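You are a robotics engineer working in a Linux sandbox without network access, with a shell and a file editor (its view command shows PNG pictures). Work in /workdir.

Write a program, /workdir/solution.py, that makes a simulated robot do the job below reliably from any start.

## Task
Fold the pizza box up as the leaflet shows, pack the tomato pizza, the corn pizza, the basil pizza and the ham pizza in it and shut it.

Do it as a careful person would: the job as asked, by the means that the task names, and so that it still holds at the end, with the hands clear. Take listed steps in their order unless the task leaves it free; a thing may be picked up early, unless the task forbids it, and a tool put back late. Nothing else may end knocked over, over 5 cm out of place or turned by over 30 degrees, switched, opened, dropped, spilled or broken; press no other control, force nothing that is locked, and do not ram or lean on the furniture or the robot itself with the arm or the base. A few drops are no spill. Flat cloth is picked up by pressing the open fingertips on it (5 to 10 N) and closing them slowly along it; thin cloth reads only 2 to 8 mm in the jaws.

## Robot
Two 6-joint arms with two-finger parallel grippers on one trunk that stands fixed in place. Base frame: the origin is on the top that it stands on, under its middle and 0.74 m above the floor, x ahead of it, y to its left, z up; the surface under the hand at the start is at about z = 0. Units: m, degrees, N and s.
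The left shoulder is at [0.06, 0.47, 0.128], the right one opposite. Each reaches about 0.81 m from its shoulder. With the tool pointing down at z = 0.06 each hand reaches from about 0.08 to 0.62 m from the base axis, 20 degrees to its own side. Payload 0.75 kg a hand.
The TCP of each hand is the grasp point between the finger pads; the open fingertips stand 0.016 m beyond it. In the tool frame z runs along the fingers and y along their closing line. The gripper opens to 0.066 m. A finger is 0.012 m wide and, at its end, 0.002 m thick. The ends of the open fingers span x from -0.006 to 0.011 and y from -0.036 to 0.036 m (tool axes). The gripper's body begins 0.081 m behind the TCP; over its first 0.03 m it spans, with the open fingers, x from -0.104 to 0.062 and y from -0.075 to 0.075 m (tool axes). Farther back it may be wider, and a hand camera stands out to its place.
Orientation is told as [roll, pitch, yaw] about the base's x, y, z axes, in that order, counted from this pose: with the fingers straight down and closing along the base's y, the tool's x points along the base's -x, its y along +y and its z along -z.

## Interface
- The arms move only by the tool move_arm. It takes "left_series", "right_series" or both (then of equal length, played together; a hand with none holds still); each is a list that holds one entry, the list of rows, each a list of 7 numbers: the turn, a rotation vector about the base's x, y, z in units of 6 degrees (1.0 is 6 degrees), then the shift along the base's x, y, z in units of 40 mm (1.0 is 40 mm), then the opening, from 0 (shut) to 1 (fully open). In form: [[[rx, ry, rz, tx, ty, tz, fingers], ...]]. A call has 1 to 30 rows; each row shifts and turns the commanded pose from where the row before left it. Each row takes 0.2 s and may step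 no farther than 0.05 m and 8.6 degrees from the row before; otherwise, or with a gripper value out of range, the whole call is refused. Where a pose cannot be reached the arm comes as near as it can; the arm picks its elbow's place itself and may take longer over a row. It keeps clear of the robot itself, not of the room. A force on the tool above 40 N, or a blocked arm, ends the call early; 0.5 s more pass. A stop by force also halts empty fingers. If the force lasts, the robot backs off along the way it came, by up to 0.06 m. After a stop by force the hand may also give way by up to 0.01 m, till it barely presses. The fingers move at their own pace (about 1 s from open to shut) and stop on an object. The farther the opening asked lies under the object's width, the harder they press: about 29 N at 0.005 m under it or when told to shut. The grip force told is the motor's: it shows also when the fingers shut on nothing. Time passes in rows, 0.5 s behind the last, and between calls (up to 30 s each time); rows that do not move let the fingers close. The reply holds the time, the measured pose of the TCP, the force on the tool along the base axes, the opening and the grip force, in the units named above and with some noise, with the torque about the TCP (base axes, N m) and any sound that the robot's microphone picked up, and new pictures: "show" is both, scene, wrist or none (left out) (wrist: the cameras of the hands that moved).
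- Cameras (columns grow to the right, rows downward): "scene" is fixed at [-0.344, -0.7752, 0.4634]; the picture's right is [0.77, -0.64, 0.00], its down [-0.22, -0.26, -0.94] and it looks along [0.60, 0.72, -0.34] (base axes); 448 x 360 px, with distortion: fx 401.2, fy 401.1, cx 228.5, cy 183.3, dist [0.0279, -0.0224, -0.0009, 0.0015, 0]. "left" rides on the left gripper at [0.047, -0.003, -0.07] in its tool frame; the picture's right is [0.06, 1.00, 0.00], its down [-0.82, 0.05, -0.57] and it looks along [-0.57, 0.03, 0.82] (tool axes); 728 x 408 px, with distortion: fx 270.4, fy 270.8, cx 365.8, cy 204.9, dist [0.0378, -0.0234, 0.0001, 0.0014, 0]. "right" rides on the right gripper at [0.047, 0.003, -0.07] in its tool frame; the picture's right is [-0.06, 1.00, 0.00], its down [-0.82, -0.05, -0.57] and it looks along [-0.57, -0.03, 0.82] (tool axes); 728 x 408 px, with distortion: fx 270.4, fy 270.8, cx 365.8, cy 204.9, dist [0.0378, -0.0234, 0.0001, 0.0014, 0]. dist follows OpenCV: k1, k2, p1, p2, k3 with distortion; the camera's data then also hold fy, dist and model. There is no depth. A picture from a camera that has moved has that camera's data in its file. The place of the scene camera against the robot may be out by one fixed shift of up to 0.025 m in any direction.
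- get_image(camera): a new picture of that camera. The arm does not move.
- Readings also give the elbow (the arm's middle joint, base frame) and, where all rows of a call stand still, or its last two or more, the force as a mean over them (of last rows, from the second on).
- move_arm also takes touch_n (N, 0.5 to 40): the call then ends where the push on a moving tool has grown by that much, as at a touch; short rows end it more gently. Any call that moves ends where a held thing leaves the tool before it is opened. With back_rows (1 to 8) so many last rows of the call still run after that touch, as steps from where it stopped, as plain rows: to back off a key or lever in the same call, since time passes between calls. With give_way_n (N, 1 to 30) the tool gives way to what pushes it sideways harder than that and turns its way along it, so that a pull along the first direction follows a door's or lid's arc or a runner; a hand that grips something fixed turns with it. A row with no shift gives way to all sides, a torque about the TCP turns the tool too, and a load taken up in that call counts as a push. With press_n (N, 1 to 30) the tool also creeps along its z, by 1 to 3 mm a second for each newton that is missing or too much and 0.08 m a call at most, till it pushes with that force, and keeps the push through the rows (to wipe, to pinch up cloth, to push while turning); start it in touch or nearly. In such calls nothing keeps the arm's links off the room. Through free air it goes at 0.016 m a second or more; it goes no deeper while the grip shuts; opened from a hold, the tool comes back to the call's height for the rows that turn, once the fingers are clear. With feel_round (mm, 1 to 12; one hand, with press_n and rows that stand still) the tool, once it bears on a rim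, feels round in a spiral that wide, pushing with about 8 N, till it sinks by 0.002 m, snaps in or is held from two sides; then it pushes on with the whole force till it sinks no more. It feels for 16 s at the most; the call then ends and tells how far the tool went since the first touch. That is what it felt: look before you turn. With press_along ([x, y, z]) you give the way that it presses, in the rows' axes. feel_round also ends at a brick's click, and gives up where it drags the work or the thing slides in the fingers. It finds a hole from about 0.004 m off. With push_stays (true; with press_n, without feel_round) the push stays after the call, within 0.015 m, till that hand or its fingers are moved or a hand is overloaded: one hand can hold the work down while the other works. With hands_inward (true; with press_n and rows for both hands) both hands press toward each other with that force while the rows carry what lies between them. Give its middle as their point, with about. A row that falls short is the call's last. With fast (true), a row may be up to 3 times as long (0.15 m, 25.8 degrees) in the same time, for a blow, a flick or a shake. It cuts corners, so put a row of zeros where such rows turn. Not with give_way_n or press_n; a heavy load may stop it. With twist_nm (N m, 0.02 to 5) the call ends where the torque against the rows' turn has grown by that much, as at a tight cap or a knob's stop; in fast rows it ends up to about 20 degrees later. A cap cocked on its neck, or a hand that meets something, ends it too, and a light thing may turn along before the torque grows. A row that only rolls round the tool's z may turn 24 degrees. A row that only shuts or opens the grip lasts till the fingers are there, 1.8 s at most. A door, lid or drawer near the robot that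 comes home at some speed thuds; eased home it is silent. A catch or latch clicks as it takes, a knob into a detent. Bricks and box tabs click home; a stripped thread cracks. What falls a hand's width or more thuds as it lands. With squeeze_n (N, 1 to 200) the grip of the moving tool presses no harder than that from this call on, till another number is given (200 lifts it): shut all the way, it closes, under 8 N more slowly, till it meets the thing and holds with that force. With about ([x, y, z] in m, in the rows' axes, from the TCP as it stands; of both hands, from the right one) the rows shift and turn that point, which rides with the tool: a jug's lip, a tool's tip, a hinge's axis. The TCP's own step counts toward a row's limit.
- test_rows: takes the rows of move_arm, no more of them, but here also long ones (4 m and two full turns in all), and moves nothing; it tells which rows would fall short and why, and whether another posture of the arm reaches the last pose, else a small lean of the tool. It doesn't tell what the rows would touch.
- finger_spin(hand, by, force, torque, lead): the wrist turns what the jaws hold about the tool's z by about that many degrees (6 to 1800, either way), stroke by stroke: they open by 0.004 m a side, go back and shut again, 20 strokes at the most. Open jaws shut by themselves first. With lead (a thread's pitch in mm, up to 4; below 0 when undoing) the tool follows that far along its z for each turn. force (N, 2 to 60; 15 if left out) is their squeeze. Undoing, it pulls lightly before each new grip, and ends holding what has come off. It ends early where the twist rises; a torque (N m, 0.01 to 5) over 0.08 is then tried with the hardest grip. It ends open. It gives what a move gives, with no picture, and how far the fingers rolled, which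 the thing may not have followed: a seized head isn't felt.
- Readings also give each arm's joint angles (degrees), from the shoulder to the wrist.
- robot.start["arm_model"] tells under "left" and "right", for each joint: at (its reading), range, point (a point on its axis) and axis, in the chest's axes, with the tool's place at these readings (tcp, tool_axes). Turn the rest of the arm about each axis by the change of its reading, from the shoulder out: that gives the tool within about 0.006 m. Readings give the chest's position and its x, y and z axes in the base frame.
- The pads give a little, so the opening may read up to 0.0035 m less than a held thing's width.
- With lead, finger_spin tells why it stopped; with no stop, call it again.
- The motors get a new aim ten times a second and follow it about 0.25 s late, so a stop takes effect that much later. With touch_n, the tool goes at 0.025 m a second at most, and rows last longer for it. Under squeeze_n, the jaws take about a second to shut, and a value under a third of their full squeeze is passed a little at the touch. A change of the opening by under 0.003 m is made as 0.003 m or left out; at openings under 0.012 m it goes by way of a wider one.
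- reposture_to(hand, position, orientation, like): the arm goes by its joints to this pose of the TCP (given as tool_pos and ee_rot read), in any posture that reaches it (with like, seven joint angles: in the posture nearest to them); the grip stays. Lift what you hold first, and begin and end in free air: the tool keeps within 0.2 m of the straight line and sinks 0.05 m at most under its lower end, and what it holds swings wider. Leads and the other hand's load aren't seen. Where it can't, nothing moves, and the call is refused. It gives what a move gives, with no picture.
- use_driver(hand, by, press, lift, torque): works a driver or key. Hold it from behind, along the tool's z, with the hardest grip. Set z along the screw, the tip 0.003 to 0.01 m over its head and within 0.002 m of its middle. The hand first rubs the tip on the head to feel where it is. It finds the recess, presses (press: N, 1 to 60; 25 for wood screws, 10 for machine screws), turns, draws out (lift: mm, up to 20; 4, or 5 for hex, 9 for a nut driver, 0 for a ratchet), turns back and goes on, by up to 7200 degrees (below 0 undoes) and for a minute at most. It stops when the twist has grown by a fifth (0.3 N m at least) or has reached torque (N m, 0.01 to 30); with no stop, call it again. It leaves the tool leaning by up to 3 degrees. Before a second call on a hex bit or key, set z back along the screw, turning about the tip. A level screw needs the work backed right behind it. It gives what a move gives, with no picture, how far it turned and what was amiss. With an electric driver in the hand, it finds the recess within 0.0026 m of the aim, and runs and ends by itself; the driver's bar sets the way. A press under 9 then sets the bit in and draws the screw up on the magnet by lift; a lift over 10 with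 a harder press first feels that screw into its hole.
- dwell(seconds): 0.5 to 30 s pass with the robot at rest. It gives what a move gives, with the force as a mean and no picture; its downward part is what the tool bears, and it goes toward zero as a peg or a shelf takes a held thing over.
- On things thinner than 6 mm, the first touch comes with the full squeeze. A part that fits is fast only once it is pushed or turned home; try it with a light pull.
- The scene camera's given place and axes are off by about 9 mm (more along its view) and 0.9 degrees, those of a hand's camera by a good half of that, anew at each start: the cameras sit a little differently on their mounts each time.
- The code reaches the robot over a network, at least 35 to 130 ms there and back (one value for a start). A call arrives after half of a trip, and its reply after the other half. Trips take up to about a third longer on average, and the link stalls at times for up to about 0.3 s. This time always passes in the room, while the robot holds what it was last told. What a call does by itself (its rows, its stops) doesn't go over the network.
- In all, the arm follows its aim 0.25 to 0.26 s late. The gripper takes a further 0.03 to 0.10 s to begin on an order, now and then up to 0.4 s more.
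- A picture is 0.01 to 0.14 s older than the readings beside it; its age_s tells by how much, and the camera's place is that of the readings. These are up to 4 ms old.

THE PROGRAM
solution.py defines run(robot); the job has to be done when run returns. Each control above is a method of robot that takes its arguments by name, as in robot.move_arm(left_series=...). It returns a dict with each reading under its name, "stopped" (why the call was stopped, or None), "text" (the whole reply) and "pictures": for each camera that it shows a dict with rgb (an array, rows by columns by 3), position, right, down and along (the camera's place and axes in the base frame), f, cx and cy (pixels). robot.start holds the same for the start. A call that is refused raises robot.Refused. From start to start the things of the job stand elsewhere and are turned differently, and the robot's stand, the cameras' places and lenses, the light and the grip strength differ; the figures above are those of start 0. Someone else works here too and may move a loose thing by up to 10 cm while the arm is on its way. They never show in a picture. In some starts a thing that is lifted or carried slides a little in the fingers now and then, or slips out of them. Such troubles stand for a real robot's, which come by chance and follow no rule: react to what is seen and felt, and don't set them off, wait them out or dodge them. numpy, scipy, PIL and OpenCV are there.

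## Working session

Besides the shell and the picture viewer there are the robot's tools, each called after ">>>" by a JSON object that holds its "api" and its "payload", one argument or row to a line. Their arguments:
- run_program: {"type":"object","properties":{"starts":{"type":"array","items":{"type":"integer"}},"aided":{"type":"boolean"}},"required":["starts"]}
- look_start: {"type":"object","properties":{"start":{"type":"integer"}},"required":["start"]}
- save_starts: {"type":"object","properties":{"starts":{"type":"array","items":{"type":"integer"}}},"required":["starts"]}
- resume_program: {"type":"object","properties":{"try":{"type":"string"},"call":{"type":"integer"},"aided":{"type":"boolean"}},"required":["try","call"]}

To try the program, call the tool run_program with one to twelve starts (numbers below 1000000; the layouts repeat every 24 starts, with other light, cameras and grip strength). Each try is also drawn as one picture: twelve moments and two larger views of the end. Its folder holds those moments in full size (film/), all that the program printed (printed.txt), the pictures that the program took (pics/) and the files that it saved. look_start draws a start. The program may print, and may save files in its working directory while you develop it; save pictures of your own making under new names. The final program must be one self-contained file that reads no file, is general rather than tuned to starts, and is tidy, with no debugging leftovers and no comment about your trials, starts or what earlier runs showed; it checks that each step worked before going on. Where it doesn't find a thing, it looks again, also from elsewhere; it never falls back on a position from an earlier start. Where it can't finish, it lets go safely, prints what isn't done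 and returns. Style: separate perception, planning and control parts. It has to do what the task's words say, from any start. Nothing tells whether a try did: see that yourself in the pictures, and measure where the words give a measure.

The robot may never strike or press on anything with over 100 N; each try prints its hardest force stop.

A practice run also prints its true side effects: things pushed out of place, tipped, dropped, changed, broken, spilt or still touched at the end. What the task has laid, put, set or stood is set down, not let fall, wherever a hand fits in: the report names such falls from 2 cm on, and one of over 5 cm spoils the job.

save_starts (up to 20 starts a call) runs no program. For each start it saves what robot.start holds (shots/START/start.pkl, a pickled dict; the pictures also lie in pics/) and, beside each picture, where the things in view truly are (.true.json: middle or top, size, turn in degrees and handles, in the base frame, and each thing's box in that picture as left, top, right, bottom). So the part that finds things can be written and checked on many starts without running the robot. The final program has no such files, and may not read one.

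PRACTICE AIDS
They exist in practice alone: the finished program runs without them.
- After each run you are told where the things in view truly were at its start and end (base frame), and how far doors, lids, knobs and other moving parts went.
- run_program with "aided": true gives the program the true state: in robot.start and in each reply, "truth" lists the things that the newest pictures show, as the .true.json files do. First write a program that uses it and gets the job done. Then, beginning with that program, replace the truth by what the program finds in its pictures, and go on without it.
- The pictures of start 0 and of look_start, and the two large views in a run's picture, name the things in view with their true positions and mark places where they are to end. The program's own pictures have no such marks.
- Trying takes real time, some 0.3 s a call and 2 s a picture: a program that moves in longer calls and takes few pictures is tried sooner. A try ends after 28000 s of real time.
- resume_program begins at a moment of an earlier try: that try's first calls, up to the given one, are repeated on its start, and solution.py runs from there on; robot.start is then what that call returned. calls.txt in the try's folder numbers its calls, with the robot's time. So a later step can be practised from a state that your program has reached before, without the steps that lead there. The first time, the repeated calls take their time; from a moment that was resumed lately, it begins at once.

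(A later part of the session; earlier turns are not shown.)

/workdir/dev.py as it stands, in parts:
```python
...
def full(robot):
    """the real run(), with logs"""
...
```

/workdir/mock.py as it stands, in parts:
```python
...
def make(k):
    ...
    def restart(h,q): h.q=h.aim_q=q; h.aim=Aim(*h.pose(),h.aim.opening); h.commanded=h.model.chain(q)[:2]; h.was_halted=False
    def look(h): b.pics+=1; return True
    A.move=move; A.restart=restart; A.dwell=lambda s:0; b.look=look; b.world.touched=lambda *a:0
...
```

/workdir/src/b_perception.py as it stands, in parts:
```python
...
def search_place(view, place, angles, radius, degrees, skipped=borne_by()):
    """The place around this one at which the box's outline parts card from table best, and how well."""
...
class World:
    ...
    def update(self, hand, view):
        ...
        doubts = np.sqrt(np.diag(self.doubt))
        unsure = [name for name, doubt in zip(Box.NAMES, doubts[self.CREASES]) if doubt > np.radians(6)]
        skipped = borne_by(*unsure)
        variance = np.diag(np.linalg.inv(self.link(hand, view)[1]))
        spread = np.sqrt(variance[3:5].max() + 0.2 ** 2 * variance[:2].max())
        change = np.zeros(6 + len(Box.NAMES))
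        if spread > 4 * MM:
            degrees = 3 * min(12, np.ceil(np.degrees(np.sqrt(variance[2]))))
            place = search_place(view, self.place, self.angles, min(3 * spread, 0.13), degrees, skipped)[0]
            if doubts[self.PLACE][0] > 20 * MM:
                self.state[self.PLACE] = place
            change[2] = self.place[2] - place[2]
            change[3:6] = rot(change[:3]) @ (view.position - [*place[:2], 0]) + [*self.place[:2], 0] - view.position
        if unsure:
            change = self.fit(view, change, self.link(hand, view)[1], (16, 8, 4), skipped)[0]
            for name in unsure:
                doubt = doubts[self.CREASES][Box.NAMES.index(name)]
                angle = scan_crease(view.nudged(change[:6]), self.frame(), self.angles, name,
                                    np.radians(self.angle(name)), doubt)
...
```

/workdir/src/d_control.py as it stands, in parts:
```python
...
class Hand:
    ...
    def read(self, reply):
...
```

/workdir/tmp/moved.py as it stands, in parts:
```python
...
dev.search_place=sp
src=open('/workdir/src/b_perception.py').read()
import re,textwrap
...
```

```bash
cd /workdir; python3 - <<'E'
p='src/b_perception.py'; s=open(p).read()
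s=s.replace('''            place = search_place(view, self.place, self.angles, min(3 * spread, 0.13), degrees, skipped)[0]
            if doubts[self.PLACE][0] > 20 * MM:
''','''            place, score = search_place(view, self.place, self.angles, min(3 * spread, 0.13), degrees, skipped)
            if doubts[self.PLACE][0] > 20 * MM:
                if score < 10:
                    return False
''')
open(p,'w').write(s)
E
python3 off.py 095_start25 39-42 w | cut -c1-60; timeout 500 python3 mock.py 2>&1 | tail -3
cat > solution.py <<'E'
import sys; sys.path.insert(0,'/workdir')
import dev
def run(robot): dev.full(robot)
E
cat sm.py; df -h . | tail -1
```

```text
39 True [] err [4 0 0] -0 nw=87/88 nfe=89/89 nbe=-38/-37 fw=
40 False ['far wall'] err [ 6 38  0] -1 FW=21/0 wt=0/2 iw=77
41 True [] err [4 0 0] -0 nw=87/88 nfe=89/89 nbe=-38/-37 fw=
42 False ['inner wall'] err [ 6 38  0] -1 FW=21/0 wt=0/2 iw=
    return self.look(hand, wary)
           ~~~~~~~~~^^^^^^^^^^^^
TypeError: make.<locals>.look() takes 1 positional argument but 2 were given
"""compact summary of a run's logs: python3 sm.py 094 [start]"""
import sys,glob,re
for run in sorted(glob.glob('/workdir/runs/%s*%s/'%(sys.argv[1],'_start'+sys.argv[2] if sys.argv[2:] else ''))):
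    print('=====',run.split('/')[-2]); out=''; last={}; pos=None
    for l in open(run+'log.txt'):
        l=l.rstrip()
        if l.startswith('##'): m=re.match(r'## (\d+).*call (\d+)',l); out+=f'\n#{m[1]} c{m[2]}:'
        elif l.startswith(' look'):
            m=re.match(r' look (\d+) c(\d+) (\w) (FAIL)? *\[ *(-?\d+) +(-?\d+)\] (-?\d+) (err \[.*?\] -?\d+)?( TILT \S+)?(.*)',l)
            if m[4]: out+=f' FAIL@{m[1]}{m[3]}'
            if m[9]: out+=m[9]
            p=int(m[5]),int(m[6]),int(m[7])
            if pos is None or max(abs(p[0]-pos[0]),abs(p[1]-pos[1]))>9 or abs(p[2]-pos[2])>4: out+=f' @{m[1]}({p[0]},{p[1]},{p[2]})'; pos=p
            for n,e,t in re.findall(r'(\w+)=(-?\d+)(?:/(-?\d+))?',m[10]):
                e=int(e); t=int(t or e); o=last.get(n,(0,0))
                if (abs(t-o[1])>4 and t>-10) or (abs(e-t)>6 and abs(o[0]-o[1])<=6): out+=f' {n}={e}'+(f'/{t}' if abs(e-t)>2 else '')
                if abs(t-o[1])>4 or (abs(e-t)>6)!=(abs(o[0]-o[1])>6): last[n]=(e,t)
        elif l.startswith(' pizza'):
            m=re.match(r' pizza (\d+) c\d+ (\w+) (None|at \[ *(\S+)\. +(\S+)\.)',l); out+=f' {m[2][0]}'+('?' if m[3]=='None' else f'({m[4]},{m[5]})')
        elif l.startswith('  [call'):
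            if 'click' in l: out+=' click'*l.count('click')
            else: out+=' '+l.strip()[:130]
        elif l.startswith(('!!','end')) or 'holds' in l or 'snap' in l: out+='\n  '+l.strip()[:260]
    print(out.strip())
/dev/vda        252G  4.3G   77G   6% /
```

```bash
cd /workdir; sed -i 's/def look(hand)/def look(hand,wary=False)/; s/def look(h)/def look(h,wary=False)/' mock.py; grep -n "def look" mock.py; timeout 500 python3 mock.py 2>&1 | tail -3
```

```text
23:    def look(h,wary=False): b.pics+=1; return True
```

>>> {"api": "run_program", "payload": {
  "starts": [1,8,19,20,11,23,12,25],
  "aided": true
}}

```text
start 1: the program ran to its end; ended at 1293 s after 529 calls; force stops 0; side effects: none; picture: runs/097_start1/film.png
truly, at the start (base frame, m): pizza box middle [0.183, -0.065, 0.002], turned 169.0 degrees; tomato pizza middle [0.103, 0.207, 0.021], turned 97.0 degrees; pizza box inside top [0.182, -0.066, 0.003], turned 169.0 degrees; corn pizza middle [0.096, 0.3, 0.021], turned -180.0 degrees; basil pizza middle [-0.008, 0.292, 0.021], turned -84.0 degrees; ham pizza middle [0.0, 0.199, 0.021], turned 1.0 degrees; pizza box left lid wing middle [0.238, -0.312, 0.002], turned to 0.0 degrees (shut 90.0, open 0.0); pizza box lid flap middle [0.118, -0.394, 0.002], turned to 0.0 degrees (shut 90.0, open 0.0); pizza box left back ear middle [0.27, -0.2, 0.002], turned to 0.0 degrees (shut 90.0, open 0.0); pizza box lid middle [0.139, -0.289, 0.002], turned to 0.0 degrees (shut 90.0, open 0.0); wooden serving board middle [0.048, 0.25, 0.006], turned 94.0 degrees; pizza box back wall middle [0.16, -0.179, 0.002], turned to -0.0 degrees (shut 90.0, open 0.0); pizza box left side middle [0.292, -0.086, 0.002], turned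 to 0.0 degrees (shut 90.0, open 0.0)
truly, at the end (base frame, m): pizza box middle [0.197, -0.026, 0.002], turned -180.0 degrees; tomato pizza middle [0.103, 0.207, 0.021], turned 97.0 degrees; pizza box inside top [0.197, -0.028, 0.003], turned -180.0 degrees; corn pizza middle [0.096, 0.3, 0.021], turned -180.0 degrees; basil pizza middle [-0.008, 0.292, 0.021], turned -84.0 degrees; ham pizza middle [0.0, 0.199, 0.021], turned 1.0 degrees; pizza box lid flap middle [0.197, -0.361, 0.002], turned to 0.0 degrees (shut 90.0, open 0.0); pizza box lid middle [0.197, -0.254, 0.002], turned to -0.0 degrees (shut 90.0, open 0.0); pizza box left lid wing middle [0.299, -0.258, 0.002], turned to 0.0 degrees (shut 90.0, open 0.0); pizza box right lid wing middle [0.096, -0.258, 0.002], turned to 0.0 degrees (shut 90.0, open 0.0); wooden serving board middle [0.048, 0.25, 0.006], turned 94.0 degrees; pizza box left back ear middle [0.256, -0.115, 0.027], turned to 89.3 degrees (shut 90.0, open 0.0); pizza box back wall middle [0.197, -0.143, 0.002], turned to 0.0 degrees (shut 90.0, open 0.0); pizza box right back ear middle [0.093, -0.137, 0.026], turned to -38.0 degrees (shut 90.0, open 0.0); pizza box wall top middle [0.197, 0.062, 0.052], turned to 88.8 degrees (shut 90.0, open 0.0); pizza box front wall middle [0.197, 0.066, 0.027], turned to 89.4 degrees (shut 90.0, open 0.0)
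truly, parts that move: pizza box left lid wing turns from 90 (shut) to 0 (open) degrees: 0 at the start, 0 to 0 on the way, 0 at the end; pizza box lid flap turns from 90 (shut) to 0 (open) degrees: 0 at the start, 0 to 0 on the way, 0 at the end; pizza box left back ear turns from 90 (shut) to 0 (open) degrees: 0 at the start, -30.5 to 152.8 on the way, 89.3 at the end; pizza box lid turns from 90 (shut) to 0 (open) degrees: 0 at the start, -0.1 to 0.1 on the way, -0 at the end; pizza box back wall turns from 90 (shut) to 0 (open) degrees: -0 at the start, -0.8 to 2.2 on the way, 0 at the end; pizza box left side turns from 90 (shut) to 0 (open) degrees: 0 at the start, 0 to 148.8 on the way, 89.1 at the end; pizza box inner wall turns from 90 (shut) to 0 (open) degrees: 0 at the start, -0.1 to 136.8 on the way, 90.4 at the end; pizza box wall top turns from 90 (shut) to 0 (open) degrees: -0 at the start, -4.5 to 91.2 on the way, 88.8 at the end
Stopped, because the near back ear is not caught. Not done: fold the back ears, crease the lid's flap and wings, raise the back wall, pack the pizzas, shut the lid.

start 8: the program ran to its end; ended at 1703 s after 766 calls; force stops 0; side effects: none; picture: runs/097_start8/film.png
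truly, at the start (base frame, m): pizza box middle [0.188, -0.023, 0.002], turned -176.0 degrees; tomato pizza middle [0.212, 0.225, 0.021], turned 90.0 degrees; pizza box inside top [0.188, -0.025, 0.003], turned -176.0 degrees; corn pizza middle [0.216, 0.319, 0.021], turned 173.0 degrees; basil pizza middle [0.113, 0.324, 0.021], turned -91.0 degrees; ham pizza middle [0.108, 0.23, 0.021], turned -6.0 degrees; pizza box left side middle [0.299, -0.015, 0.002], turned to 0.0 degrees (shut 90.0, open 0.0); pizza box left front ear middle [0.29, 0.102, 0.002], turned to -0.0 degrees (shut 90.0, open 0.0); pizza box front wall middle [0.179, 0.093, 0.002], turned to -0.0 degrees (shut 90.0, open 0.0); pizza box left back ear middle [0.307, -0.131, 0.002], turned to 0.0 degrees (shut 90.0, open 0.0); pizza box wall top middle [0.177, 0.121, 0.002], turned to -0.0 degrees (shut 90.0, open 0.0); pizza box back wall middle [0.196, -0.14, 0.002], turned to -0.0 degrees (shut 90.0, open 0.0); pizza box inner wall middle [0.175, 0.149, 0.002], turned to 0.0 degrees (shut 90.0, open 0.0); pizza box right side middle [0.076, -0.031, 0.002], turned to 0.0 degrees (shut 90.0, open 0.0); pizza box right front ear middle [0.068, 0.086, 0.002], turned to -0.0 degrees (shut 90.0, open 0.0); pizza box right back ear middle [0.085, -0.147, 0.002], turned to 0.0 degrees (shut 90.0, open 0.0)
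truly, at the end (base frame, m): pizza box middle [0.198, 0.001, 0.002], turned 178.0 degrees; tomato pizza middle [0.168, -0.038, 0.012], turned 88.0 degrees; corn pizza middle [0.231, -0.028, 0.012], turned -2.0 degrees; basil pizza middle [0.223, 0.038, 0.012], turned -92.0 degrees; ham pizza middle [0.158, 0.029, 0.012], turned 88.0 degrees; wooden serving board middle [0.162, 0.275, 0.006], turned 87.0 degrees; pizza box wall top middle [0.201, 0.09, 0.052], turned to 77.8 degrees (shut 90.0, open 0.0); pizza box front wall middle [0.201, 0.093, 0.027], turned to 89.6 degrees (shut 90.0, open 0.0); pizza box inner wall middle [0.201, 0.086, 0.028], turned to 101.2 degrees (shut 90.0, open 0.0); pizza box left back ear middle [0.254, -0.089, 0.027], turned to 89.7 degrees (shut 90.0, open 0.0); pizza box back wall middle [0.195, -0.09, 0.027], turned to 90.1 degrees (shut 90.0, open 0.0); pizza box lid flap middle [0.201, 0.083, 0.024], turned to 88.2 degrees (shut 90.0, open 0.0); pizza box right back ear middle [0.136, -0.085, 0.027], turned to 89.7 degrees (shut 90.0, open 0.0); pizza box lid middle [0.198, -0.003, 0.048], turned to 92.1 degrees (shut 90.0, open 0.0); pizza box left side middle [0.285, -0.001, 0.027], turned to 89.5 degrees (shut 90.0, open 0.0); pizza box right side middle [0.111, 0.004, 0.027], turned to 89.5 degrees (shut 90.0, open 0.0)
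truly, parts that move: pizza box left side turns from 90 (shut) to 0 (open) degrees: 0 at the start, 0 to 148.1 on the way, 89.5 at the end; pizza box left front ear turns from 90 (shut) to 0 (open) degrees: -0 at the start, -27.8 to 152.5 on the way, 89.6 at the end; pizza box front wall turns from 90 (shut) to 0 (open) degrees: -0 at the start, -0.2 to 90.7 on the way, 89.6 at the end; pizza box left back ear turns from 90 (shut) to 0 (open) degrees: 0 at the start, -27.8 to 152.7 on the way, 89.7 at the end; pizza box wall top turns from 90 (shut) to 0 (open) degrees: -0 at the start, -0.9 to 79.4 on the way, 77.8 at the end; pizza box back wall turns from 90 (shut) to 0 (open) degrees: -0 at the start, -0.7 to 90.5 on the way, 90.1 at the end; pizza box inner wall turns from 90 (shut) to 0 (open) degrees: 0 at the start, -0.1 to 139.9 on the way, 101.2 at the end; pizza box right side turns from 90 (shut) to 0 (open) degrees: 0 at the start, 0 to 153.4 on the way, 89.5 at the end
The box is folded, holds the four pizzas and is shut.

start 19: the program ran to its end; ended at 933 s after 443 calls; force stops 0; side effects: none; picture: runs/097_start19/film.png
truly, at the start (base frame, m): pizza box middle [0.186, -0.108, 0.002], turned -177.0 degrees; tomato pizza middle [0.101, 0.175, 0.021], turned 89.0 degrees; pizza box inside top [0.186, -0.11, 0.003], turned -177.0 degrees; corn pizza middle [0.108, 0.269, 0.021], turned 172.0 degrees; basil pizza middle [0.004, 0.276, 0.021], turned -92.0 degrees; ham pizza middle [-0.003, 0.183, 0.021], turned -7.0 degrees; pizza box left front ear middle [0.291, 0.015, 0.002], turned to -0.0 degrees (shut 90.0, open 0.0); pizza box left side middle [0.297, -0.102, 0.002], turned to 0.0 degrees (shut 90.0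, open 0.0); pizza box front wall middle [0.179, 0.008, 0.002], turned to -0.0 degrees (shut 90.0, open 0.0); pizza box wall top middle [0.178, 0.036, 0.002], turned to -0.0 degrees (shut 90.0, open 0.0); pizza box inner wall middle [0.176, 0.064, 0.002], turned to 0.0 degrees (shut 90.0, open 0.0); pizza box right front ear middle [0.068, 0.003, 0.002], turned to -0.0 degrees (shut 90.0, open 0.0); pizza box left back ear middle [0.304, -0.218, 0.002], turned to 0.0 degrees (shut 90.0, open 0.0); pizza box right side middle [0.074, -0.115, 0.002], turned to 0.0 degrees (shut 90.0, open 0.0); pizza box back wall middle [0.192, -0.225, 0.002], turned to -0.0 degrees (shut 90.0, open 0.0); pizza box right back ear middle [0.081, -0.231, 0.002], turned to 0.0 degrees (shut 90.0, open 0.0)
truly, at the end (base frame, m): pizza box middle [0.194, -0.024, 0.002], turned 180.0 degrees; tomato pizza middle [0.101, 0.175, 0.021], turned 89.0 degrees; pizza box inside top [0.194, -0.025, 0.003], turned 180.0 degrees; corn pizza middle [0.108, 0.269, 0.021], turned 172.0 degrees; basil pizza middle [0.004, 0.276, 0.021], turned -92.0 degrees; ham pizza middle [-0.003, 0.183, 0.021], turned -7.0 degrees; pizza box wall top middle [0.194, 0.065, 0.051], turned to 92.6 degrees (shut 90.0, open 0.0); pizza box front wall middle [0.194, 0.068, 0.027], turned to 89.4 degrees (shut 90.0, open 0.0); pizza box inner wall middle [0.194, 0.061, 0.027], turned to 86.6 degrees (shut 90.0, open 0.0); pizza box right back ear middle [0.097, -0.138, 0.027], turned to -21.3 degrees (shut 90.0, open 0.0); pizza box left side middle [0.281, -0.024, 0.027], turned to 89.8 degrees (shut 90.0, open 0.0); pizza box right side middle [0.108, -0.023, 0.027], turned to 90.3 degrees (shut 90.0, open 0.0);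 pizza box back wall middle [0.194, -0.14, 0.002], turned to -0.2 degrees (shut 90.0, open 0.0); pizza box left back ear middle [0.286, -0.139, 0.027], turned to -11.1 degrees (shut 90.0, open 0.0); pizza box right lid wing middle [0.092, -0.255, 0.002], turned to 0.3 degrees (shut 90.0, open 0.0); pizza box lid middle [0.194, -0.252, 0.002], turned to 0.1 degrees (shut 90.0, open 0.0)
truly, parts that move: pizza box left front ear turns from 90 (shut) to 0 (open) degrees: -0 at the start, -27.8 to 152.2 on the way, 89.6 at the end; pizza box left side turns from 90 (shut) to 0 (open) degrees: 0 at the start, 0 to 148.2 on the way, 89.8 at the end; pizza box front wall turns from 90 (shut) to 0 (open) degrees: -0 at the start, -0.3 to 90.6 on the way, 89.4 at the end; pizza box wall top turns from 90 (shut) to 0 (open) degrees: -0 at the start, -3.4 to 94.2 on the way, 92.6 at the end; pizza box inner wall turns from 90 (shut) to 0 (open) degrees: 0 at the start, 0 to 138.3 on the way, 86.6 at the end; pizza box right front ear turns from 90 (shut) to 0 (open) degrees: -0 at the start, -48.2 to 152.9 on the way, 89.6 at the end; pizza box left back ear turns from 90 (shut) to 0 (open) degrees: 0 at the start, -27.8 to 0.3 on the way, -11.1 at the end; pizza box right side turns from 90 (shut) to 0 (open) degrees: 0 at the start, 0 to 151.8 on the way, 90.3 at the end
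Stopped, because out of reach. Not done: fold the back ears, crease the lid's flap and wings, raise the back wall, pack the pizzas, shut the lid.

start 20: the program ran to its end; ended at 1562 s after 674 calls; force stops 1, the hardest at 42 N; side effects: none; picture: runs/097_start20/film.png
truly, at the start (base frame, m): pizza box middle [0.255, -0.041, 0.002], turned -172.0 degrees; tomato pizza middle [0.202, 0.202, 0.021], turned 92.0 degrees; pizza box inside top [0.255, -0.043, 0.003], turned -172.0 degrees; corn pizza middle [0.204, 0.296, 0.021], turned 175.0 degrees; basil pizza middle [0.1, 0.298, 0.021], turned -89.0 degrees; ham pizza middle [0.098, 0.204, 0.021], turned -4.0 degrees; pizza box left side middle [0.365, -0.025, 0.002], turned to -0.0 degrees (shut 90.0, open 0.0); pizza box front wall middle [0.238, 0.075, 0.002], turned to -0.0 degrees (shut 90.0, open 0.0); pizza box left front ear middle [0.348, 0.091, 0.002], turned to -0.0 degrees (shut 90.0, open 0.0); pizza box wall top middle [0.234, 0.103, 0.002], turned to -0.0 degrees (shut 90.0, open 0.0); pizza box inner wall middle [0.23, 0.131, 0.002], turned to -0.0 degrees (shut 90.0, open 0.0); pizza box back wall middle [0.271, -0.156, 0.002], turned to -0.0 degrees (shut 90.0, open 0.0); pizza box right side middle [0.144, -0.057, 0.002], turned to 0.0 degrees (shut 90.0, open 0.0); pizza box left back ear middle [0.381, -0.14, 0.002], turned to 0.0 degrees (shut 90.0, open 0.0); pizza box right front ear middle [0.128, 0.06, 0.002], turned to -0.0 degrees (shut 90.0, open 0.0); pizza box right back ear middle [0.161, -0.172, 0.002], turned to 0.0 degrees (shut 90.0, open 0.0)
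truly, at the end (base frame, m): pizza box middle [0.189, -0.013, 0.002], turned 178.0 degrees; tomato pizza middle [0.16, -0.051, 0.012], turned 88.0 degrees; pizza box inside top [0.189, -0.015, 0.003], turned 178.0 degrees; corn pizza middle [0.223, -0.041, 0.012], turned 88.0 degrees; basil pizza middle [0.218, 0.024, 0.012], turned -92.0 degrees; ham pizza middle [0.15, 0.016, 0.012], turned 88.0 degrees; wooden serving board middle [0.151, 0.25, 0.006], turned 89.0 degrees; pizza box left back ear middle [0.245, -0.103, 0.027], turned to 89.6 degrees (shut 90.0, open 0.0); pizza box back wall middle [0.186, -0.105, 0.027], turned to 90.0 degrees (shut 90.0, open 0.0); pizza box wall top middle [0.192, 0.075, 0.052], turned to 86.3 degrees (shut 90.0, open 0.0); pizza box right back ear middle [0.128, -0.1, 0.027], turned to 89.6 degrees (shut 90.0, open 0.0); pizza box front wall middle [0.192, 0.079, 0.027], turned to 89.4 degrees (shut 90.0, open 0.0); pizza box inner wall middle [0.192, 0.071, 0.027], turned to 92.8 degrees (shut 90.0, open 0.0); pizza box lid flap middle [0.192, 0.068, 0.024], turned to 88.0 degrees (shut 90.0, open 0.0); pizza box lid middle [0.189, -0.018, 0.048], turned to 92.2 degrees (shut 90.0, open 0.0); pizza box left lid wing middle [0.271, -0.018, 0.029], turned to 90.8 degrees (shut 90.0, open 0.0)
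truly, parts that move: pizza box left side turns from 90 (shut) to 0 (open) degrees: -0 at the start, -0 to 146.7 on the way, 89.5 at the end; pizza box front wall turns from 90 (shut) to 0 (open) degrees: -0 at the start, -0.2 to 91.1 on the way, 89.4 at the end; pizza box left front ear turns from 90 (shut) to 0 (open) degrees: -0 at the start, -24.3 to 152.9 on the way, 89.6 at the end; pizza box wall top turns from 90 (shut) to 0 (open) degrees: -0 at the start, -1.2 to 89.5 on the way, 86.3 at the end; pizza box inner wall turns from 90 (shut) to 0 (open) degrees: -0 at the start, -0.1 to 147.9 on the way, 92.8 at the end; pizza box back wall turns from 90 (shut) to 0 (open) degrees: -0 at the start, -0.8 to 90.5 on the way, 90 at the end; pizza box right side turns from 90 (shut) to 0 (open) degrees: 0 at the start, 0 to 160.2 on the way, 89.5 at the end; pizza box left back ear turns from 90 (shut) to 0 (open) degrees: 0 at the start, -24.7 to 152.6 on the way, 89.6 at the end
The box is folded, holds the four pizzas and is shut.

start 11: the program ran to its end; ended at 1746 s after 705 calls; force stops 0; side effects: none; picture: runs/097_start11/film.png
truly, at the start (base frame, m): pizza box middle [0.158, -0.061, 0.002], turned -180.0 degrees; tomato pizza middle [0.22, 0.215, 0.021], turned 98.0 degrees; pizza box inside top [0.158, -0.062, 0.003], turned -180.0 degrees; corn pizza middle [0.212, 0.308, 0.021], turned -179.0 degrees; basil pizza middle [0.108, 0.299, 0.021], turned -83.0 degrees; ham pizza middle [0.116, 0.205, 0.021], turned 2.0 degrees; pizza box left front ear middle [0.269, 0.057, 0.002], turned to -0.0 degrees (shut 90.0, open 0.0); pizza box left side middle [0.27, -0.06, 0.002], turned to 0.0 degrees (shut 90.0, open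 0.0); pizza box front wall middle [0.158, 0.056, 0.002], turned to -0.0 degrees (shut 90.0, open 0.0); pizza box wall top middle [0.158, 0.084, 0.002], turned to -0.0 degrees (shut 90.0, open 0.0); pizza box inner wall middle [0.158, 0.112, 0.002], turned to 0.0 degrees (shut 90.0, open 0.0); pizza box left back ear middle [0.27, -0.177, 0.002], turned to 0.0 degrees (shut 90.0, open 0.0); pizza box back wall middle [0.159, -0.178, 0.002], turned to -0.0 degrees (shut 90.0, open 0.0); pizza box right front ear middle [0.046, 0.056, 0.002], turned to -0.0 degrees (shut 90.0, open 0.0); pizza box right side middle [0.047, -0.061, 0.002], turned to 0.0 degrees (shut 90.0, open 0.0); wooden serving board middle [0.164, 0.257, 0.006], turned 95.0 degrees
truly, at the end (base frame, m): pizza box middle [0.193, -0.015, 0.002], turned -179.0 degrees; tomato pizza middle [0.164, -0.057, 0.012], turned 91.0 degrees; pizza box inside top [0.193, -0.017, 0.003], turned -179.0 degrees; corn pizza middle [0.232, -0.041, 0.012], turned 90.0 degrees; basil pizza middle [0.219, 0.023, 0.012], turned -89.0 degrees; ham pizza middle [0.153, 0.013, 0.012], turned 91.0 degrees; wooden serving board middle [0.164, 0.257, 0.006], turned 95.0 degrees; pizza box back wall middle [0.194, -0.107, 0.027], turned to 89.4 degrees (shut 90.0, open 0.0); pizza box wall top middle [0.192, 0.074, 0.052], turned to 90.3 degrees (shut 90.0, open 0.0); pizza box front wall middle [0.192, 0.077, 0.027], turned to 89.4 degrees (shut 90.0, open 0.0); pizza box inner wall middle [0.192, 0.07, 0.027], turned to 88.9 degrees (shut 90.0, open 0.0); pizza box lid flap middle [0.192, 0.066, 0.024], turned to 87.2 degrees (shut 90.0, open 0.0); pizza box lid middle [0.193, -0.021, 0.048], turned to 92.8 degrees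 (shut 90.0, open 0.0); pizza box left side middle [0.28, -0.014, 0.027], turned to 89.6 degrees (shut 90.0, open 0.0); pizza box right side middle [0.106, -0.016, 0.027], turned to 89.5 degrees (shut 90.0, open 0.0)
truly, parts that move: pizza box left front ear turns from 90 (shut) to 0 (open) degrees: -0 at the start, -44.3 to 151.8 on the way, 89.6 at the end; pizza box left side turns from 90 (shut) to 0 (open) degrees: 0 at the start, 0 to 150.8 on the way, 89.6 at the end; pizza box front wall turns from 90 (shut) to 0 (open) degrees: -0 at the start, -0.2 to 90.6 on the way, 89.4 at the end; pizza box wall top turns from 90 (shut) to 0 (open) degrees: -0 at the start, -0.5 to 93.6 on the way, 90.3 at the end; pizza box inner wall turns from 90 (shut) to 0 (open) degrees: 0 at the start, -0.1 to 140.4 on the way, 88.9 at the end; pizza box left back ear turns from 90 (shut) to 0 (open) degrees: 0 at the start, -44.2 to 153.3 on the way, 91.3 at the end; pizza box back wall turns from 90 (shut) to 0 (open) degrees: -0 at the start, -1 to 90.5 on the way, 89.4 at the end; pizza box right front ear turns from 90 (shut) to 0 (open) degrees: -0 at the start, -67.2 to 153 on the way, 89.6 at the end
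The box is folded, holds the four pizzas and is shut.

start 23: the program ran to its end; ended at 525 s after 257 calls; force stops 0; side effects: none; picture: runs/097_start23/film.png
truly, at the start (base frame, m): pizza box middle [0.16, -0.071, 0.002], turned -179.0 degrees; tomato pizza middle [0.192, 0.24, 0.021], turned 123.0 degrees; pizza box inside top [0.16, -0.072, 0.003], turned -179.0 degrees; corn pizza middle [0.145, 0.322, 0.021], turned -154.0 degrees; basil pizza middle [0.055, 0.269, 0.021], turned -58.0 degrees; ham pizza middle [0.102, 0.188, 0.021], turned 27.0 degrees; pizza box left lid wing middle [0.264, -0.301, 0.002], turned to 0.0 degrees (shut 90.0, open 0.0); pizza box lid flap middle [0.164, -0.406, 0.002], turned to 0.0 degrees (shut 90.0, open 0.0); wooden serving board middle [0.124, 0.255, 0.006], turned 120.0 degrees; pizza box lid middle [0.163, -0.299, 0.002], turned to 0.0 degrees (shut 90.0, open 0.0); pizza box left back ear middle [0.273, -0.186, 0.002], turned to 0.0 degrees (shut 90.0, open 0.0); pizza box inner wall middle [0.159, 0.103, 0.002], turned to 0.0 degrees (shut 90.0, open 0.0); pizza box left front ear middle [0.271, 0.048, 0.002], turned to -0.0 degrees (shut 90.0, open 0.0); pizza box back wall middle [0.162, -0.187, 0.002], turned to -0.0 degrees (shut 90.0, open 0.0); pizza box wall top middle [0.159, 0.075, 0.002], turned to -0.0 degrees (shut 90.0, open 0.0); pizza box right lid wing middle [0.061, -0.303, 0.002], turned to 0.0 degrees (shut 90.0, open 0.0)
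truly, at the end (base frame, m): pizza box middle [0.2, -0.109, 0.002], turned -180.0 degrees; tomato pizza middle [0.192, 0.24, 0.021], turned 123.0 degrees; pizza box inside top [0.2, -0.111, 0.003], turned -180.0 degrees; corn pizza middle [0.145, 0.322, 0.021], turned -154.0 degrees; basil pizza middle [0.055, 0.27, 0.021], turned -58.0 degrees; ham pizza middle [0.102, 0.188, 0.021], turned 27.0 degrees; pizza box lid middle [0.201, -0.337, 0.002], turned to -0.0 degrees (shut 90.0, open 0.0); pizza box left lid wing middle [0.302, -0.34, 0.002], turned to 0.0 degrees (shut 90.0, open 0.0); pizza box left back ear middle [0.293, -0.224, 0.026], turned to -10.5 degrees (shut 90.0, open 0.0); pizza box lid flap middle [0.201, -0.444, 0.002], turned to 0.0 degrees (shut 90.0, open 0.0); pizza box back wall middle [0.2, -0.226, 0.002], turned to 0.0 degrees (shut 90.0, open 0.0); pizza box right lid wing middle [0.099, -0.341, 0.002], turned to 0.3 degrees (shut 90.0, open 0.0); wooden serving board middle [0.124, 0.255, 0.006], turned 120.0 degrees; pizza box right back ear middle [0.106, -0.225, 0.026], turned to -11.6 degrees (shut 90.0, open 0.0); pizza box left side middle [0.287, -0.109, 0.027], turned to 87.2 degrees (shut 90.0, open 0.0); pizza box right side middle [0.111, -0.109, 0.027], turned to 86.4 degrees (shut 90.0, open 0.0)
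truly, parts that move: pizza box left lid wing turns from 90 (shut) to 0 (open) degrees: 0 at the start, 0 to 0 on the way, 0 at the end; pizza box lid flap turns from 90 (shut) to 0 (open) degrees: 0 at the start, 0 to 0 on the way, 0 at the end; pizza box lid turns from 90 (shut) to 0 (open) degrees: 0 at the start, -0.1 to 0.1 on the way, -0 at the end; pizza box left back ear turns from 90 (shut) to 0 (open) degrees: 0 at the start, -26.7 to 0.1 on the way, -10.5 at the end; pizza box inner wall turns from 90 (shut) to 0 (open) degrees: 0 at the start, 0 to 0 on the way, -0 at the end; pizza box left front ear turns from 90 (shut) to 0 (open) degrees: -0 at the start, -26.3 to 0.1 on the way, -10.2 at the end; pizza box back wall turns from 90 (shut) to 0 (open) degrees: -0 at the start, -0.1 to 0.2 on the way, 0 at the end; pizza box wall top turns from 90 (shut) to 0 (open) degrees: -0 at the start, -0 to 0.1 on the way, 0 at the end
Stopped, because the box is not to be seen. Not done: fold the side walls, fold the front ears, crease the inner wall, roll the front wall over, fold the back ears, crease the lid's flap and wings, raise the back wall, pack the pizzas, shut the lid.

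start 12: the program ran to its end; ended at 852 s after 399 calls; force stops 0; side effects: none; picture: runs/097_start12/film.png
truly, at the start (base frame, m): pizza box middle [0.195, -0.087, 0.002], turned 160.0 degrees; tomato pizza middle [0.191, 0.211, 0.021], turned 85.0 degrees; pizza box inside top [0.194, -0.088, 0.003], turned 160.0 degrees; corn pizza middle [0.205, 0.304, 0.021], turned 168.0 degrees; basil pizza middle [0.102, 0.318, 0.021], turned -96.0 degrees; ham pizza middle [0.088, 0.225, 0.021], turned -11.0 degrees; pizza box left lid wing middle [0.211, -0.339, 0.002], turned to 0.0 degrees (shut 90.0, open 0.0); pizza box left back ear middle [0.26, -0.234, 0.002], turned to 0.0 degrees (shut 90.0, open 0.0); pizza box lid middle [0.116, -0.301, 0.002], turned to 0.0 degrees (shut 90.0, open 0.0); wooden serving board middle [0.147, 0.264, 0.006], turned 82.0 degrees; pizza box left side middle [0.3, -0.125, 0.002], turned to 0.0 degrees (shut 90.0, open 0.0); pizza box back wall middle [0.155, -0.196, 0.002], turned to -0.0 degrees (shut 90.0, open 0.0)
truly, at the end (base frame, m): pizza box middle [0.195, -0.08, 0.002], turned -179.0 degrees; tomato pizza middle [0.191, 0.211, 0.021], turned 85.0 degrees; pizza box inside top [0.195, -0.082, 0.003], turned -179.0 degrees; corn pizza middle [0.205, 0.304, 0.021], turned 168.0 degrees; basil pizza middle [0.102, 0.318, 0.021], turned -96.0 degrees; ham pizza middle [0.088, 0.225, 0.021], turned -11.0 degrees; pizza box lid middle [0.198, -0.309, 0.002], turned to -0.0 degrees (shut 90.0, open 0.0); pizza box lid flap middle [0.199, -0.415, 0.002], turned to 0.8 degrees (shut 90.0, open 0.0); pizza box left lid wing middle [0.299, -0.311, 0.002], turned to 0.0 degrees (shut 90.0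, open 0.0); pizza box left back ear middle [0.29, -0.195, 0.026], turned to -11.3 degrees (shut 90.0, open 0.0); wooden serving board middle [0.147, 0.264, 0.006], turned 82.0 degrees; pizza box right lid wing middle [0.096, -0.313, 0.002], turned to 0.9 degrees (shut 90.0, open 0.0); pizza box back wall middle [0.196, -0.197, 0.002], turned to 0.0 degrees (shut 90.0, open 0.0); pizza box right back ear middle [0.094, -0.192, 0.027], turned to -35.7 degrees (shut 90.0, open 0.0); pizza box left side middle [0.283, -0.079, 0.027], turned to 87.5 degrees (shut 90.0, open 0.0); pizza box inner wall middle [0.194, 0.033, 0.064], turned to 78.5 degrees (shut 90.0, open 0.0)
truly, parts that move: pizza box left lid wing turns from 90 (shut) to 0 (open) degrees: 0 at the start, 0 to 0 on the way, 0 at the end; pizza box left back ear turns from 90 (shut) to 0 (open) degrees: 0 at the start, -28.3 to 0.1 on the way, -11.3 at the end; pizza box lid turns from 90 (shut) to 0 (open) degrees: 0 at the start, -0.2 to 0 on the way, -0 at the end; pizza box left side turns from 90 (shut) to 0 (open) degrees: 0 at the start, 0 to 147 on the way, 87.5 at the end; pizza box back wall turns from 90 (shut) to 0 (open) degrees: -0 at the start, -2.7 to 1.2 on the way, 0 at the end; pizza box inner wall turns from 90 (shut) to 0 (open) degrees: 0 at the start, -0.1 to 142.3 on the way, 78.5 at the end; pizza box right front ear turns from 90 (shut) to 0 (open) degrees: -0 at the start, -68.2 to 152.4 on the way, 89.2 at the end; pizza box wall top turns from 90 (shut) to 0 (open) degrees: -0 at the start, -4.8 to 13 on the way, 0.3 at the end
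Stopped, because the box is not to be seen. Not done: roll the front wall over, fold the back ears, crease the lid's flap and wings, raise the back wall, pack the pizzas, shut the lid.

start 25: the program ran to its end; ended at 1669 s after 707 calls; force stops 1, the hardest at 40 N; side effects: none; picture: runs/097_start25/film.png
truly, at the start (base frame, m): pizza box middle [0.183, -0.065, 0.002], turned 169.0 degrees; tomato pizza middle [0.103, 0.207, 0.021], turned 97.0 degrees; pizza box inside top [0.182, -0.067, 0.003], turned 169.0 degrees; corn pizza middle [0.096, 0.3, 0.021], turned -180.0 degrees; basil pizza middle [-0.007, 0.292, 0.021], turned -84.0 degrees; ham pizza middle [0.0, 0.199, 0.021], turned 1.0 degrees; pizza box left front ear middle [0.315, 0.029, 0.002], turned to -0.0 degrees (shut 90.0, open 0.0); pizza box left side middle [0.292, -0.086, 0.002], turned to 0.0 degrees (shut 90.0, open 0.0); pizza box front wall middle [0.205, 0.05, 0.002], turned to -0.0 degrees (shut 90.0, open 0.0); pizza box wall top middle [0.21, 0.078, 0.002], turned to -0.0 degrees (shut 90.0, open 0.0); pizza box inner wall middle [0.216, 0.105, 0.002], turned to 0.0 degrees (shut 90.0, open 0.0); pizza box left back ear middle [0.27, -0.2, 0.002], turned to 0.0 degrees (shut 90.0, open 0.0); pizza box right front ear middle [0.096, 0.072, 0.002], turned to -0.0 degrees (shut 90.0, open 0.0); pizza box right side middle [0.073, -0.043, 0.002], turned to 0.0 degrees (shut 90.0, open 0.0); pizza box back wall middle [0.16, -0.179, 0.002], turned to -0.0 degrees (shut 90.0, open 0.0); pizza box right back ear middle [0.051, -0.158, 0.002], turned to 0.0 degrees (shut 90.0, open 0.0)
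truly, at the end (base frame, m): pizza box middle [0.184, -0.007, 0.002], turned 175.0 degrees; tomato pizza middle [0.155, -0.047, 0.012], turned 85.0 degrees; pizza box inside top [0.184, -0.008, 0.003], turned 175.0 degrees; corn pizza middle [0.221, -0.035, 0.012], turned 85.0 degrees; basil pizza middle [0.216, 0.03, 0.012], turned -95.0 degrees; ham pizza middle [0.149, 0.024, 0.012], turned 174.0 degrees; wooden serving board middle [0.048, 0.25, 0.006], turned 94.0 degrees; pizza box wall top middle [0.192, 0.081, 0.052], turned to 90.0 degrees (shut 90.0, open 0.0); pizza box back wall middle [0.176, -0.099, 0.027], turned to 88.6 degrees (shut 90.0, open 0.0); pizza box front wall middle [0.192, 0.085, 0.027], turned to 89.4 degrees (shut 90.0, open 0.0); pizza box inner wall middle [0.192, 0.078, 0.027], turned to 89.2 degrees (shut 90.0, open 0.0); pizza box lid flap middle [0.191, 0.073, 0.024], turned to 86.3 degrees (shut 90.0, open 0.0); pizza box lid middle [0.184, -0.013, 0.048], turned to 93.6 degrees (shut 90.0, open 0.0); pizza box left lid wing middle [0.266, -0.018, 0.029], turned to 87.9 degrees (shut 90.0, open 0.0); pizza box left side middle [0.27, -0.015, 0.027], turned to 89.6 degrees (shut 90.0, open 0.0); pizza box right lid wing middle [0.101, -0.003, 0.029], turned to 87.9 degrees (shut 90.0, open 0.0)
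truly, parts that move: pizza box left front ear turns from 90 (shut) to 0 (open) degrees: -0 at the start, -32.9 to 153.2 on the way, 89.6 at the end; pizza box left side turns from 90 (shut) to 0 (open) degrees: 0 at the start, 0 to 149.6 on the way, 89.6 at the end; pizza box front wall turns from 90 (shut) to 0 (open) degrees: -0 at the start, -0.2 to 90.6 on the way, 89.4 at the end; pizza box wall top turns from 90 (shut) to 0 (open) degrees: -0 at the start, -3.9 to 93.8 on the way, 90 at the end; pizza box inner wall turns from 90 (shut) to 0 (open) degrees: 0 at the start, -0.1 to 142.2 on the way, 89.2 at the end; pizza box left back ear turns from 90 (shut) to 0 (open) degrees: 0 at the start, -33.4 to 152.4 on the way, 90.1 at the end; pizza box right front ear turns from 90 (shut) to 0 (open) degrees: -0 at the start, -65.6 to 152.9 on the way, 89.6 at the end; pizza box right side turns from 90 (shut) to 0 (open) degrees: 0 at the start, 0 to 158.1 on the way, 89.6 at the end
The box is folded, holds the four pizzas and is shut.
```

```bash
cd /workdir; python3 sm.py 097
```

```text
===== 097_start1
#0 c0: @0(184,-67,11)
#1 c28: @8(172,-64,13) fw=22 fw=43 fw=81 fw=89 @13(194,-117,0) nw=5 nw=17/25 nw=44 @18(204,-114,-1) nw=80 nw=92 nbe=9/-39
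#2 c186: @21(194,-114,0) nw=87 nfe=90 ffe=90
#3 c220: iw=7 @28(198,-124,-2) iw=27 iw=49 FAIL@30L iw=87/81
#4 c279: FAIL@33L FAIL@35L FAIL@37L FAIL@39L FAIL@41L @44(191,-85,-1) FW=20 iw=82/72 click click FW=87 wt=91 iw=88
#5 c380: @49(194,-28,0) fbe=90
  !! FAILED Unfinished('the near back ear is not caught') call 424 ['fold_back_ears:213', 'fold_ears:199']
#5 c428: FAIL@57L FAIL@59L FAIL@61L FAIL@65L
  !! FAILED Unfinished('the near back ear is not caught') call 474 ['fold_back_ears:213', 'fold_ears:199']
#5 c478: FAIL@70L FAIL@72L FAIL@74L FAIL@77L
  !! FAILED Unfinished('the near back ear is not caught') call 524 ['fold_back_ears:213', 'fold_ears:199']
  end call 528 t 2000
  snap 81 end fbe=89 nbe=-38 wt=89 FW=89 err [ 3 -3  0] 0
===== 097_start11
#0 c0: @0(165,-62,1)
#1 c28: fw=9 @8(150,-63,0) fw=29 fw=54 fw=86 ffe=-8 fbe=-8 @14(194,-115,1) nw=6 nw=25 nw=50 nw=86 nfe=-9 nbe=-8 nw=93 nbe=7/-37
#2 c175: nw=87 nfe=90 ffe=90
#3 c209: iw=21 iw=37 FAIL@30L iw=77/84
#4 c256: FAIL@33L @36(196,-86,0) FW=19 iw=85/76 click click FW=87 wt=91 iw=88
#5 c334: @41(197,-28,0) fbe=90
  !! FAILED Unfinished('the near back ear is not caught') call 379 ['fold_back_ears:213', 'fold_ears:199']
#5 c383: nbe=90
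#6 c403: lf=16/13 lf=42 lf=83 fwg=10/7 fwg=23 fwg=55 fwg=84 nwg=1/12 nwg=11/27 @64(195,-18,-2) nwg=55 nwg=93
#7 c546: BW=15
#8 c571: t(29,-234) lid=9 t(-29,41) c(22,-328) c(38,26) b(-81,-320) b(27,-36) h(-74,-226) h(-41,-27)
#9 c670: FAIL@85F BW=88 lid=70 lf=96 lid=90/93 lf=89
  end call 704 t 2742
  snap 87 end BW=89 wt=90 FW=89 iw=89 lf=87 lid=93 fwg=88 fw=90 nwg=93 err [0 2 0] -0
===== 097_start12
#0 c0: @0(194,-85,18)
#1 c28: fw=8 @8(182,-80,22) fw=27 fw=53 fw=88 @13(193,-112,1) nw=21 nw=41 nw=82 nw=93
#2 c160: ffe=90 nw=88 nfe=90
#3 c188: iw=22 iw=35 iw=85
#4 c229: @29(194,-85,0) FW=21 iw=85/74 FAIL@32F FW=88/49 wt=91/0 @33(192,-97,1) FAIL@34F FAIL@36F FAIL@38F FAIL@40F FAIL@42F
  !! FAILED Unfinished('the box is not to be seen') call 322 ['roll_front_wall:135', 'see:53', 'inspect:114']
#4 c325: FAIL@44L FAIL@45L @47(193,-83,-1) FAIL@48F FAIL@50F FAIL@52F FAIL@54F FAIL@56F FAIL@58F
  !! FAILED Unfinished('the box is not to be seen') call 363 ['roll_front_wall:125', 'see:53', 'inspect:114']
#4 c367: FAIL@61F FAIL@63F FAIL@65F FAIL@66F FAIL@67F FAIL@69F FAIL@71F
  !! FAILED Unfinished('the box is not to be seen') call 395 ['roll_front_wall:125', 'see:53', 'inspect:114']
  end call 398 t 1553
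  snap 73 end lf=1 fbe=-11 nwg=1 nbe=-36 fw=88 iw=78 err [ 2 -2  0] 0
===== 097_start19
#0 c0: @0(193,-112,1)
#1 c28: nw=16/19 nw=24/40 nw=63 nw=89 @13(176,-115,0) fw=23 @17(164,-113,2) fw=39 fw=82 fw=88
#2 c174: FAIL@20L @23(194,-116,0) nfe=90 ffe=90
#3 c214: iw=19 iw=36 iw=77
#4 c253: @33(193,-86,0) FW=22 FAIL@36F FW=88/50 wt=91/2 iw=88/81 FAIL@38F iw=62/81 click click FW=87 wt=91 iw=88
#5 c403: @46(194,-28,0) nfe=35/90 FAIL@47F FAIL@48F FAIL@49F [call 418] left hand out of reach, approached as far as the arm can: row 2 (row 2: the arm would meet the other arm; short by 0.00
  !! FAILED Stopped('out of reach') call 418 ['fold_back_ears:213', 'fold_ears:187', 'inspect:111', 'look_from:95', 'travel:63', 'travel:217', 'go:191', 'move:187'] [call 419] left hand out of reach, approached as far as the arm can: row 3 (row 3: the arm would meet the other arm; short by 0.00 [call 421] left hand out of reach, approached as far as the arm can: row 1 (row 1: the arm would meet the other arm; short by 0.01 [call 422] left hand out of reach, approached as far as the arm can: row 1 (row 1: the arm would meet the other arm; short by 0.02
#5 c425: [call 426] right hand out of reach, approached as far as the arm can: row 13 (row 13: the arm would meet the other arm; short by 0
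  !! FAILED Stopped('out of reach') call 426 ['fold_back_ears:212', 'place_box:192', 'inspect:109', 'look_from:95', 'travel:63', 'travel:217', 'go:191', 'move:187'] [call 427] left hand out of reach, approached as far as the arm can: row 3 (row 3: the arm would meet the other arm; short by 0.00 [call 428] right hand out of reach, approached as far as the arm can: row 1 (row 1: the arm would meet the other arm; short by 0.0 [call 429] left hand out of reach, approached as far as the arm can: row 1 (row 1: the arm would meet the other arm; short by 0.01 [call 430] left hand out of reach, approached as far as the arm can: row 1 (row 1: the arm would meet the other arm; short by 0.01 [call 431] the right wrist leant on something, up to 8 N
#5 c433: [call 434] right hand out of reach, approached as far as the arm can: row 13 (row 13: the arm would meet the other arm; short by 0
  !! FAILED Stopped('out of reach') call 434 ['fold_back_ears:212', 'place_box:192', 'inspect:109', 'look_from:95', 'travel:63', 'travel:217', 'go:191', 'move:187'] [call 435] left hand out of reach, approached as far as the arm can: row 1 (row 1: the arm would meet the other arm; short by 0.00 [call 436] the right wrist leant on something, up to 12 N [call 437] left hand out of reach, approached as far as the arm can: row 1 (row 1: the arm would meet the other arm; short by 0.01 [call 438] left hand out of reach, approached as far as the arm can: row 1 (row 1: the arm would meet the other arm; short by 0.01
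  end call 440 t 1653
  snap 50 end wt=93 FW=89 iw=87 nfe=90 nbe=-21 fw=90 nw=90 fbe=-11 err [ 0 -4  0] 0
===== 097_start20
#0 c0: @0(247,-38,-10)
#1 c28: nw=11 nw=29 nw=55 nw=86 @14(176,-115,0) fw=8 @17(164,-116,2) fw=27 fw=53 fw=87
#2 c169: @22(192,-116,0) nfe=90 ffe=90
#3 c203: iw=21 @29(201,-127,-3) iw=37 iw=88
#4 c248: @32(192,-81,0) FW=19 iw=88/76 click click FW=88 wt=91/88 iw=88/91
#5 c324: @37(193,-27,0) fbe=90 nbe=90
#6 c358: lf=14/23 lf=54 lf=83 fwg=-5/8 [call 424] stops so far: 1, the hardest at 42 N | stopped in row 6 (right hand): the force on the tool passed its limit at 42 N (t @49(178,-25,4) fwg=22/25 fwg=53 fwg=82 fwg=91 nwg=-3/23 nwg=39 nwg=88
#7 c514: BW=14
#8 c543: t(3,-223) lid=9 t(-26,39) c(1,-316) c(36,27) b(-101,-313) b(29,-39) h(-98,-218) h(-39,-27)
#9 c639: BW=89 lid=70 lf=96 @77(181,-12,3) lid=90 lf=89
  end call 673 t 2523
  snap 78 end fbe=90 BW=90 wt=86 nbe=90 FW=89 iw=93 lf=88 lid=92 fwg=91 err [8 1 0] 1
===== 097_start23
#0 c0: FAIL@0L @0(149,-67,-2) @4(159,-72,-1)
#1 c32: fw=5 fw=24 fw=44 fw=81 fw=88 @15(194,-114,1) nw=13 nw=27 nw=54 FAIL@21L nw=93/86 FAIL@23L FAIL@25L FAIL@27L FAIL@29L FAIL@31L
  !! FAILED Unfinished('the box is not to be seen') call 196 ['fold_side_walls:155', 'crease:130', 'inspect:114']
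#1 c200: FAIL@33L FAIL@35L FAIL@37L FAIL@39L FAIL@41L FAIL@43L
  !! FAILED Unfinished('the box is not to be seen') call 224 ['fold_side_walls:153', 'crease:130', 'inspect:114']
#1 c228: FAIL@45L FAIL@47L FAIL@49L FAIL@51L FAIL@53L FAIL@55L
  !! FAILED Unfinished('the box is not to be seen') call 252 ['fold_side_walls:153', 'crease:130', 'inspect:114']
  end call 256 t 894
  snap 57 end fbe=-10 nbe=-12 fw=87 nw=86 err [ 0 -1  0] -0
===== 097_start25
#0 c0: @0(184,-67,11)
#1 c30: @9(173,-64,13) fw=22 fw=39 @12(160,-60,14) fw=73 fw=90 @15(193,-115,0) nw=7 nw=25/28 nw=51 nw=85 nfe=-6 nbe=-5 nw=92
#2 c204: fw=87 nw=87 nfe=90 ffe=90
#3 c234: @29(203,-120,-3) iw=21 iw=35 iw=86
#4 c279: @33(191,-83,0) FW=20 iw=86/74 click click FW=87 wt=91 iw=88 fw=91
#5 c360: @38(195,-26,0) fbe=90 nbe=90
#6 c394: lf=25 lf=77 fwg=6 [call 444] stops so far: 1, the hardest at 40 N | stopped in row 16 (right hand): the force on the tool passed its limit at 40 N ( fwg=-11/8 @49(186,-20,5) fwg=26 fwg=37/40 fwg=88 nwg=4/15 nwg=28/33 nwg=85
#7 c541: BW=15
#8 c570: t(-98,-212) lid=8 t(-27,42) c(-112,-306) c(37,25) b(-215,-288) b(28,-39) h(-200,-195) h(-39,-27)
#9 c672: @75(182,-10,6) BW=89 lid=70 lf=96/92 lid=90/94 lf=89/86
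  end call 706 t 2446
  snap 77 end wt=90 BW=89 FW=89 iw=89 lf=86 lid=94 fwg=88 fw=90 nwg=88 err [1 1 0] 1
===== 097_start8
#0 c0: @0(183,-18,-5)
#1 c28: fw=23 fw=41 @10(166,-23,-2) fw=73 fw=88 @13(192,-116,0) nw=20 nw=40 @17(203,-114,0) nw=74 nw=89
#2 c180: @20(192,-112,0) ffe=90 nfe=90
#3 c216: @26(194,-123,-1) iw=9 iw=28 iw=52 iw=83
#4 c274: @32(195,-86,0) FW=21 iw=84/76 @35(193,-63,0) FW=37/44 wt=91/28 iw=88/67 FAIL@37L @37(194,-79,0) click click FW=87/90 wt=91/79 iw=88/100
#5 c412: @43(194,-24,0) FAIL@44F FAIL@46F FAIL@47F fbe=90 nbe=90
#6 c454: @53(195,-14,0) lf=12 lf=27/30 lf=80 fwg=1/5 @58(195,-3,4) fwg=15/19 fwg=46 fwg=86 nwg=6/16 nwg=26/30 nwg=88
#7 c598: BW=15
#8 c627: t(6,-228) lid=9 t(-27,40) c(7,-319) c(35,30) b(-95,-322) b(26,-38) h(-96,-230) h(-41,-26)
#9 c731: BW=88 lid=70 lf=96/93 lid=90
  end call 765 t 2512
  snap 85 end wt=78 FW=90 iw=101 fbe=90 BW=90 lf=88 nbe=90 lid=92 fwg=88 fw=90 err [-4  4  0] 0
```

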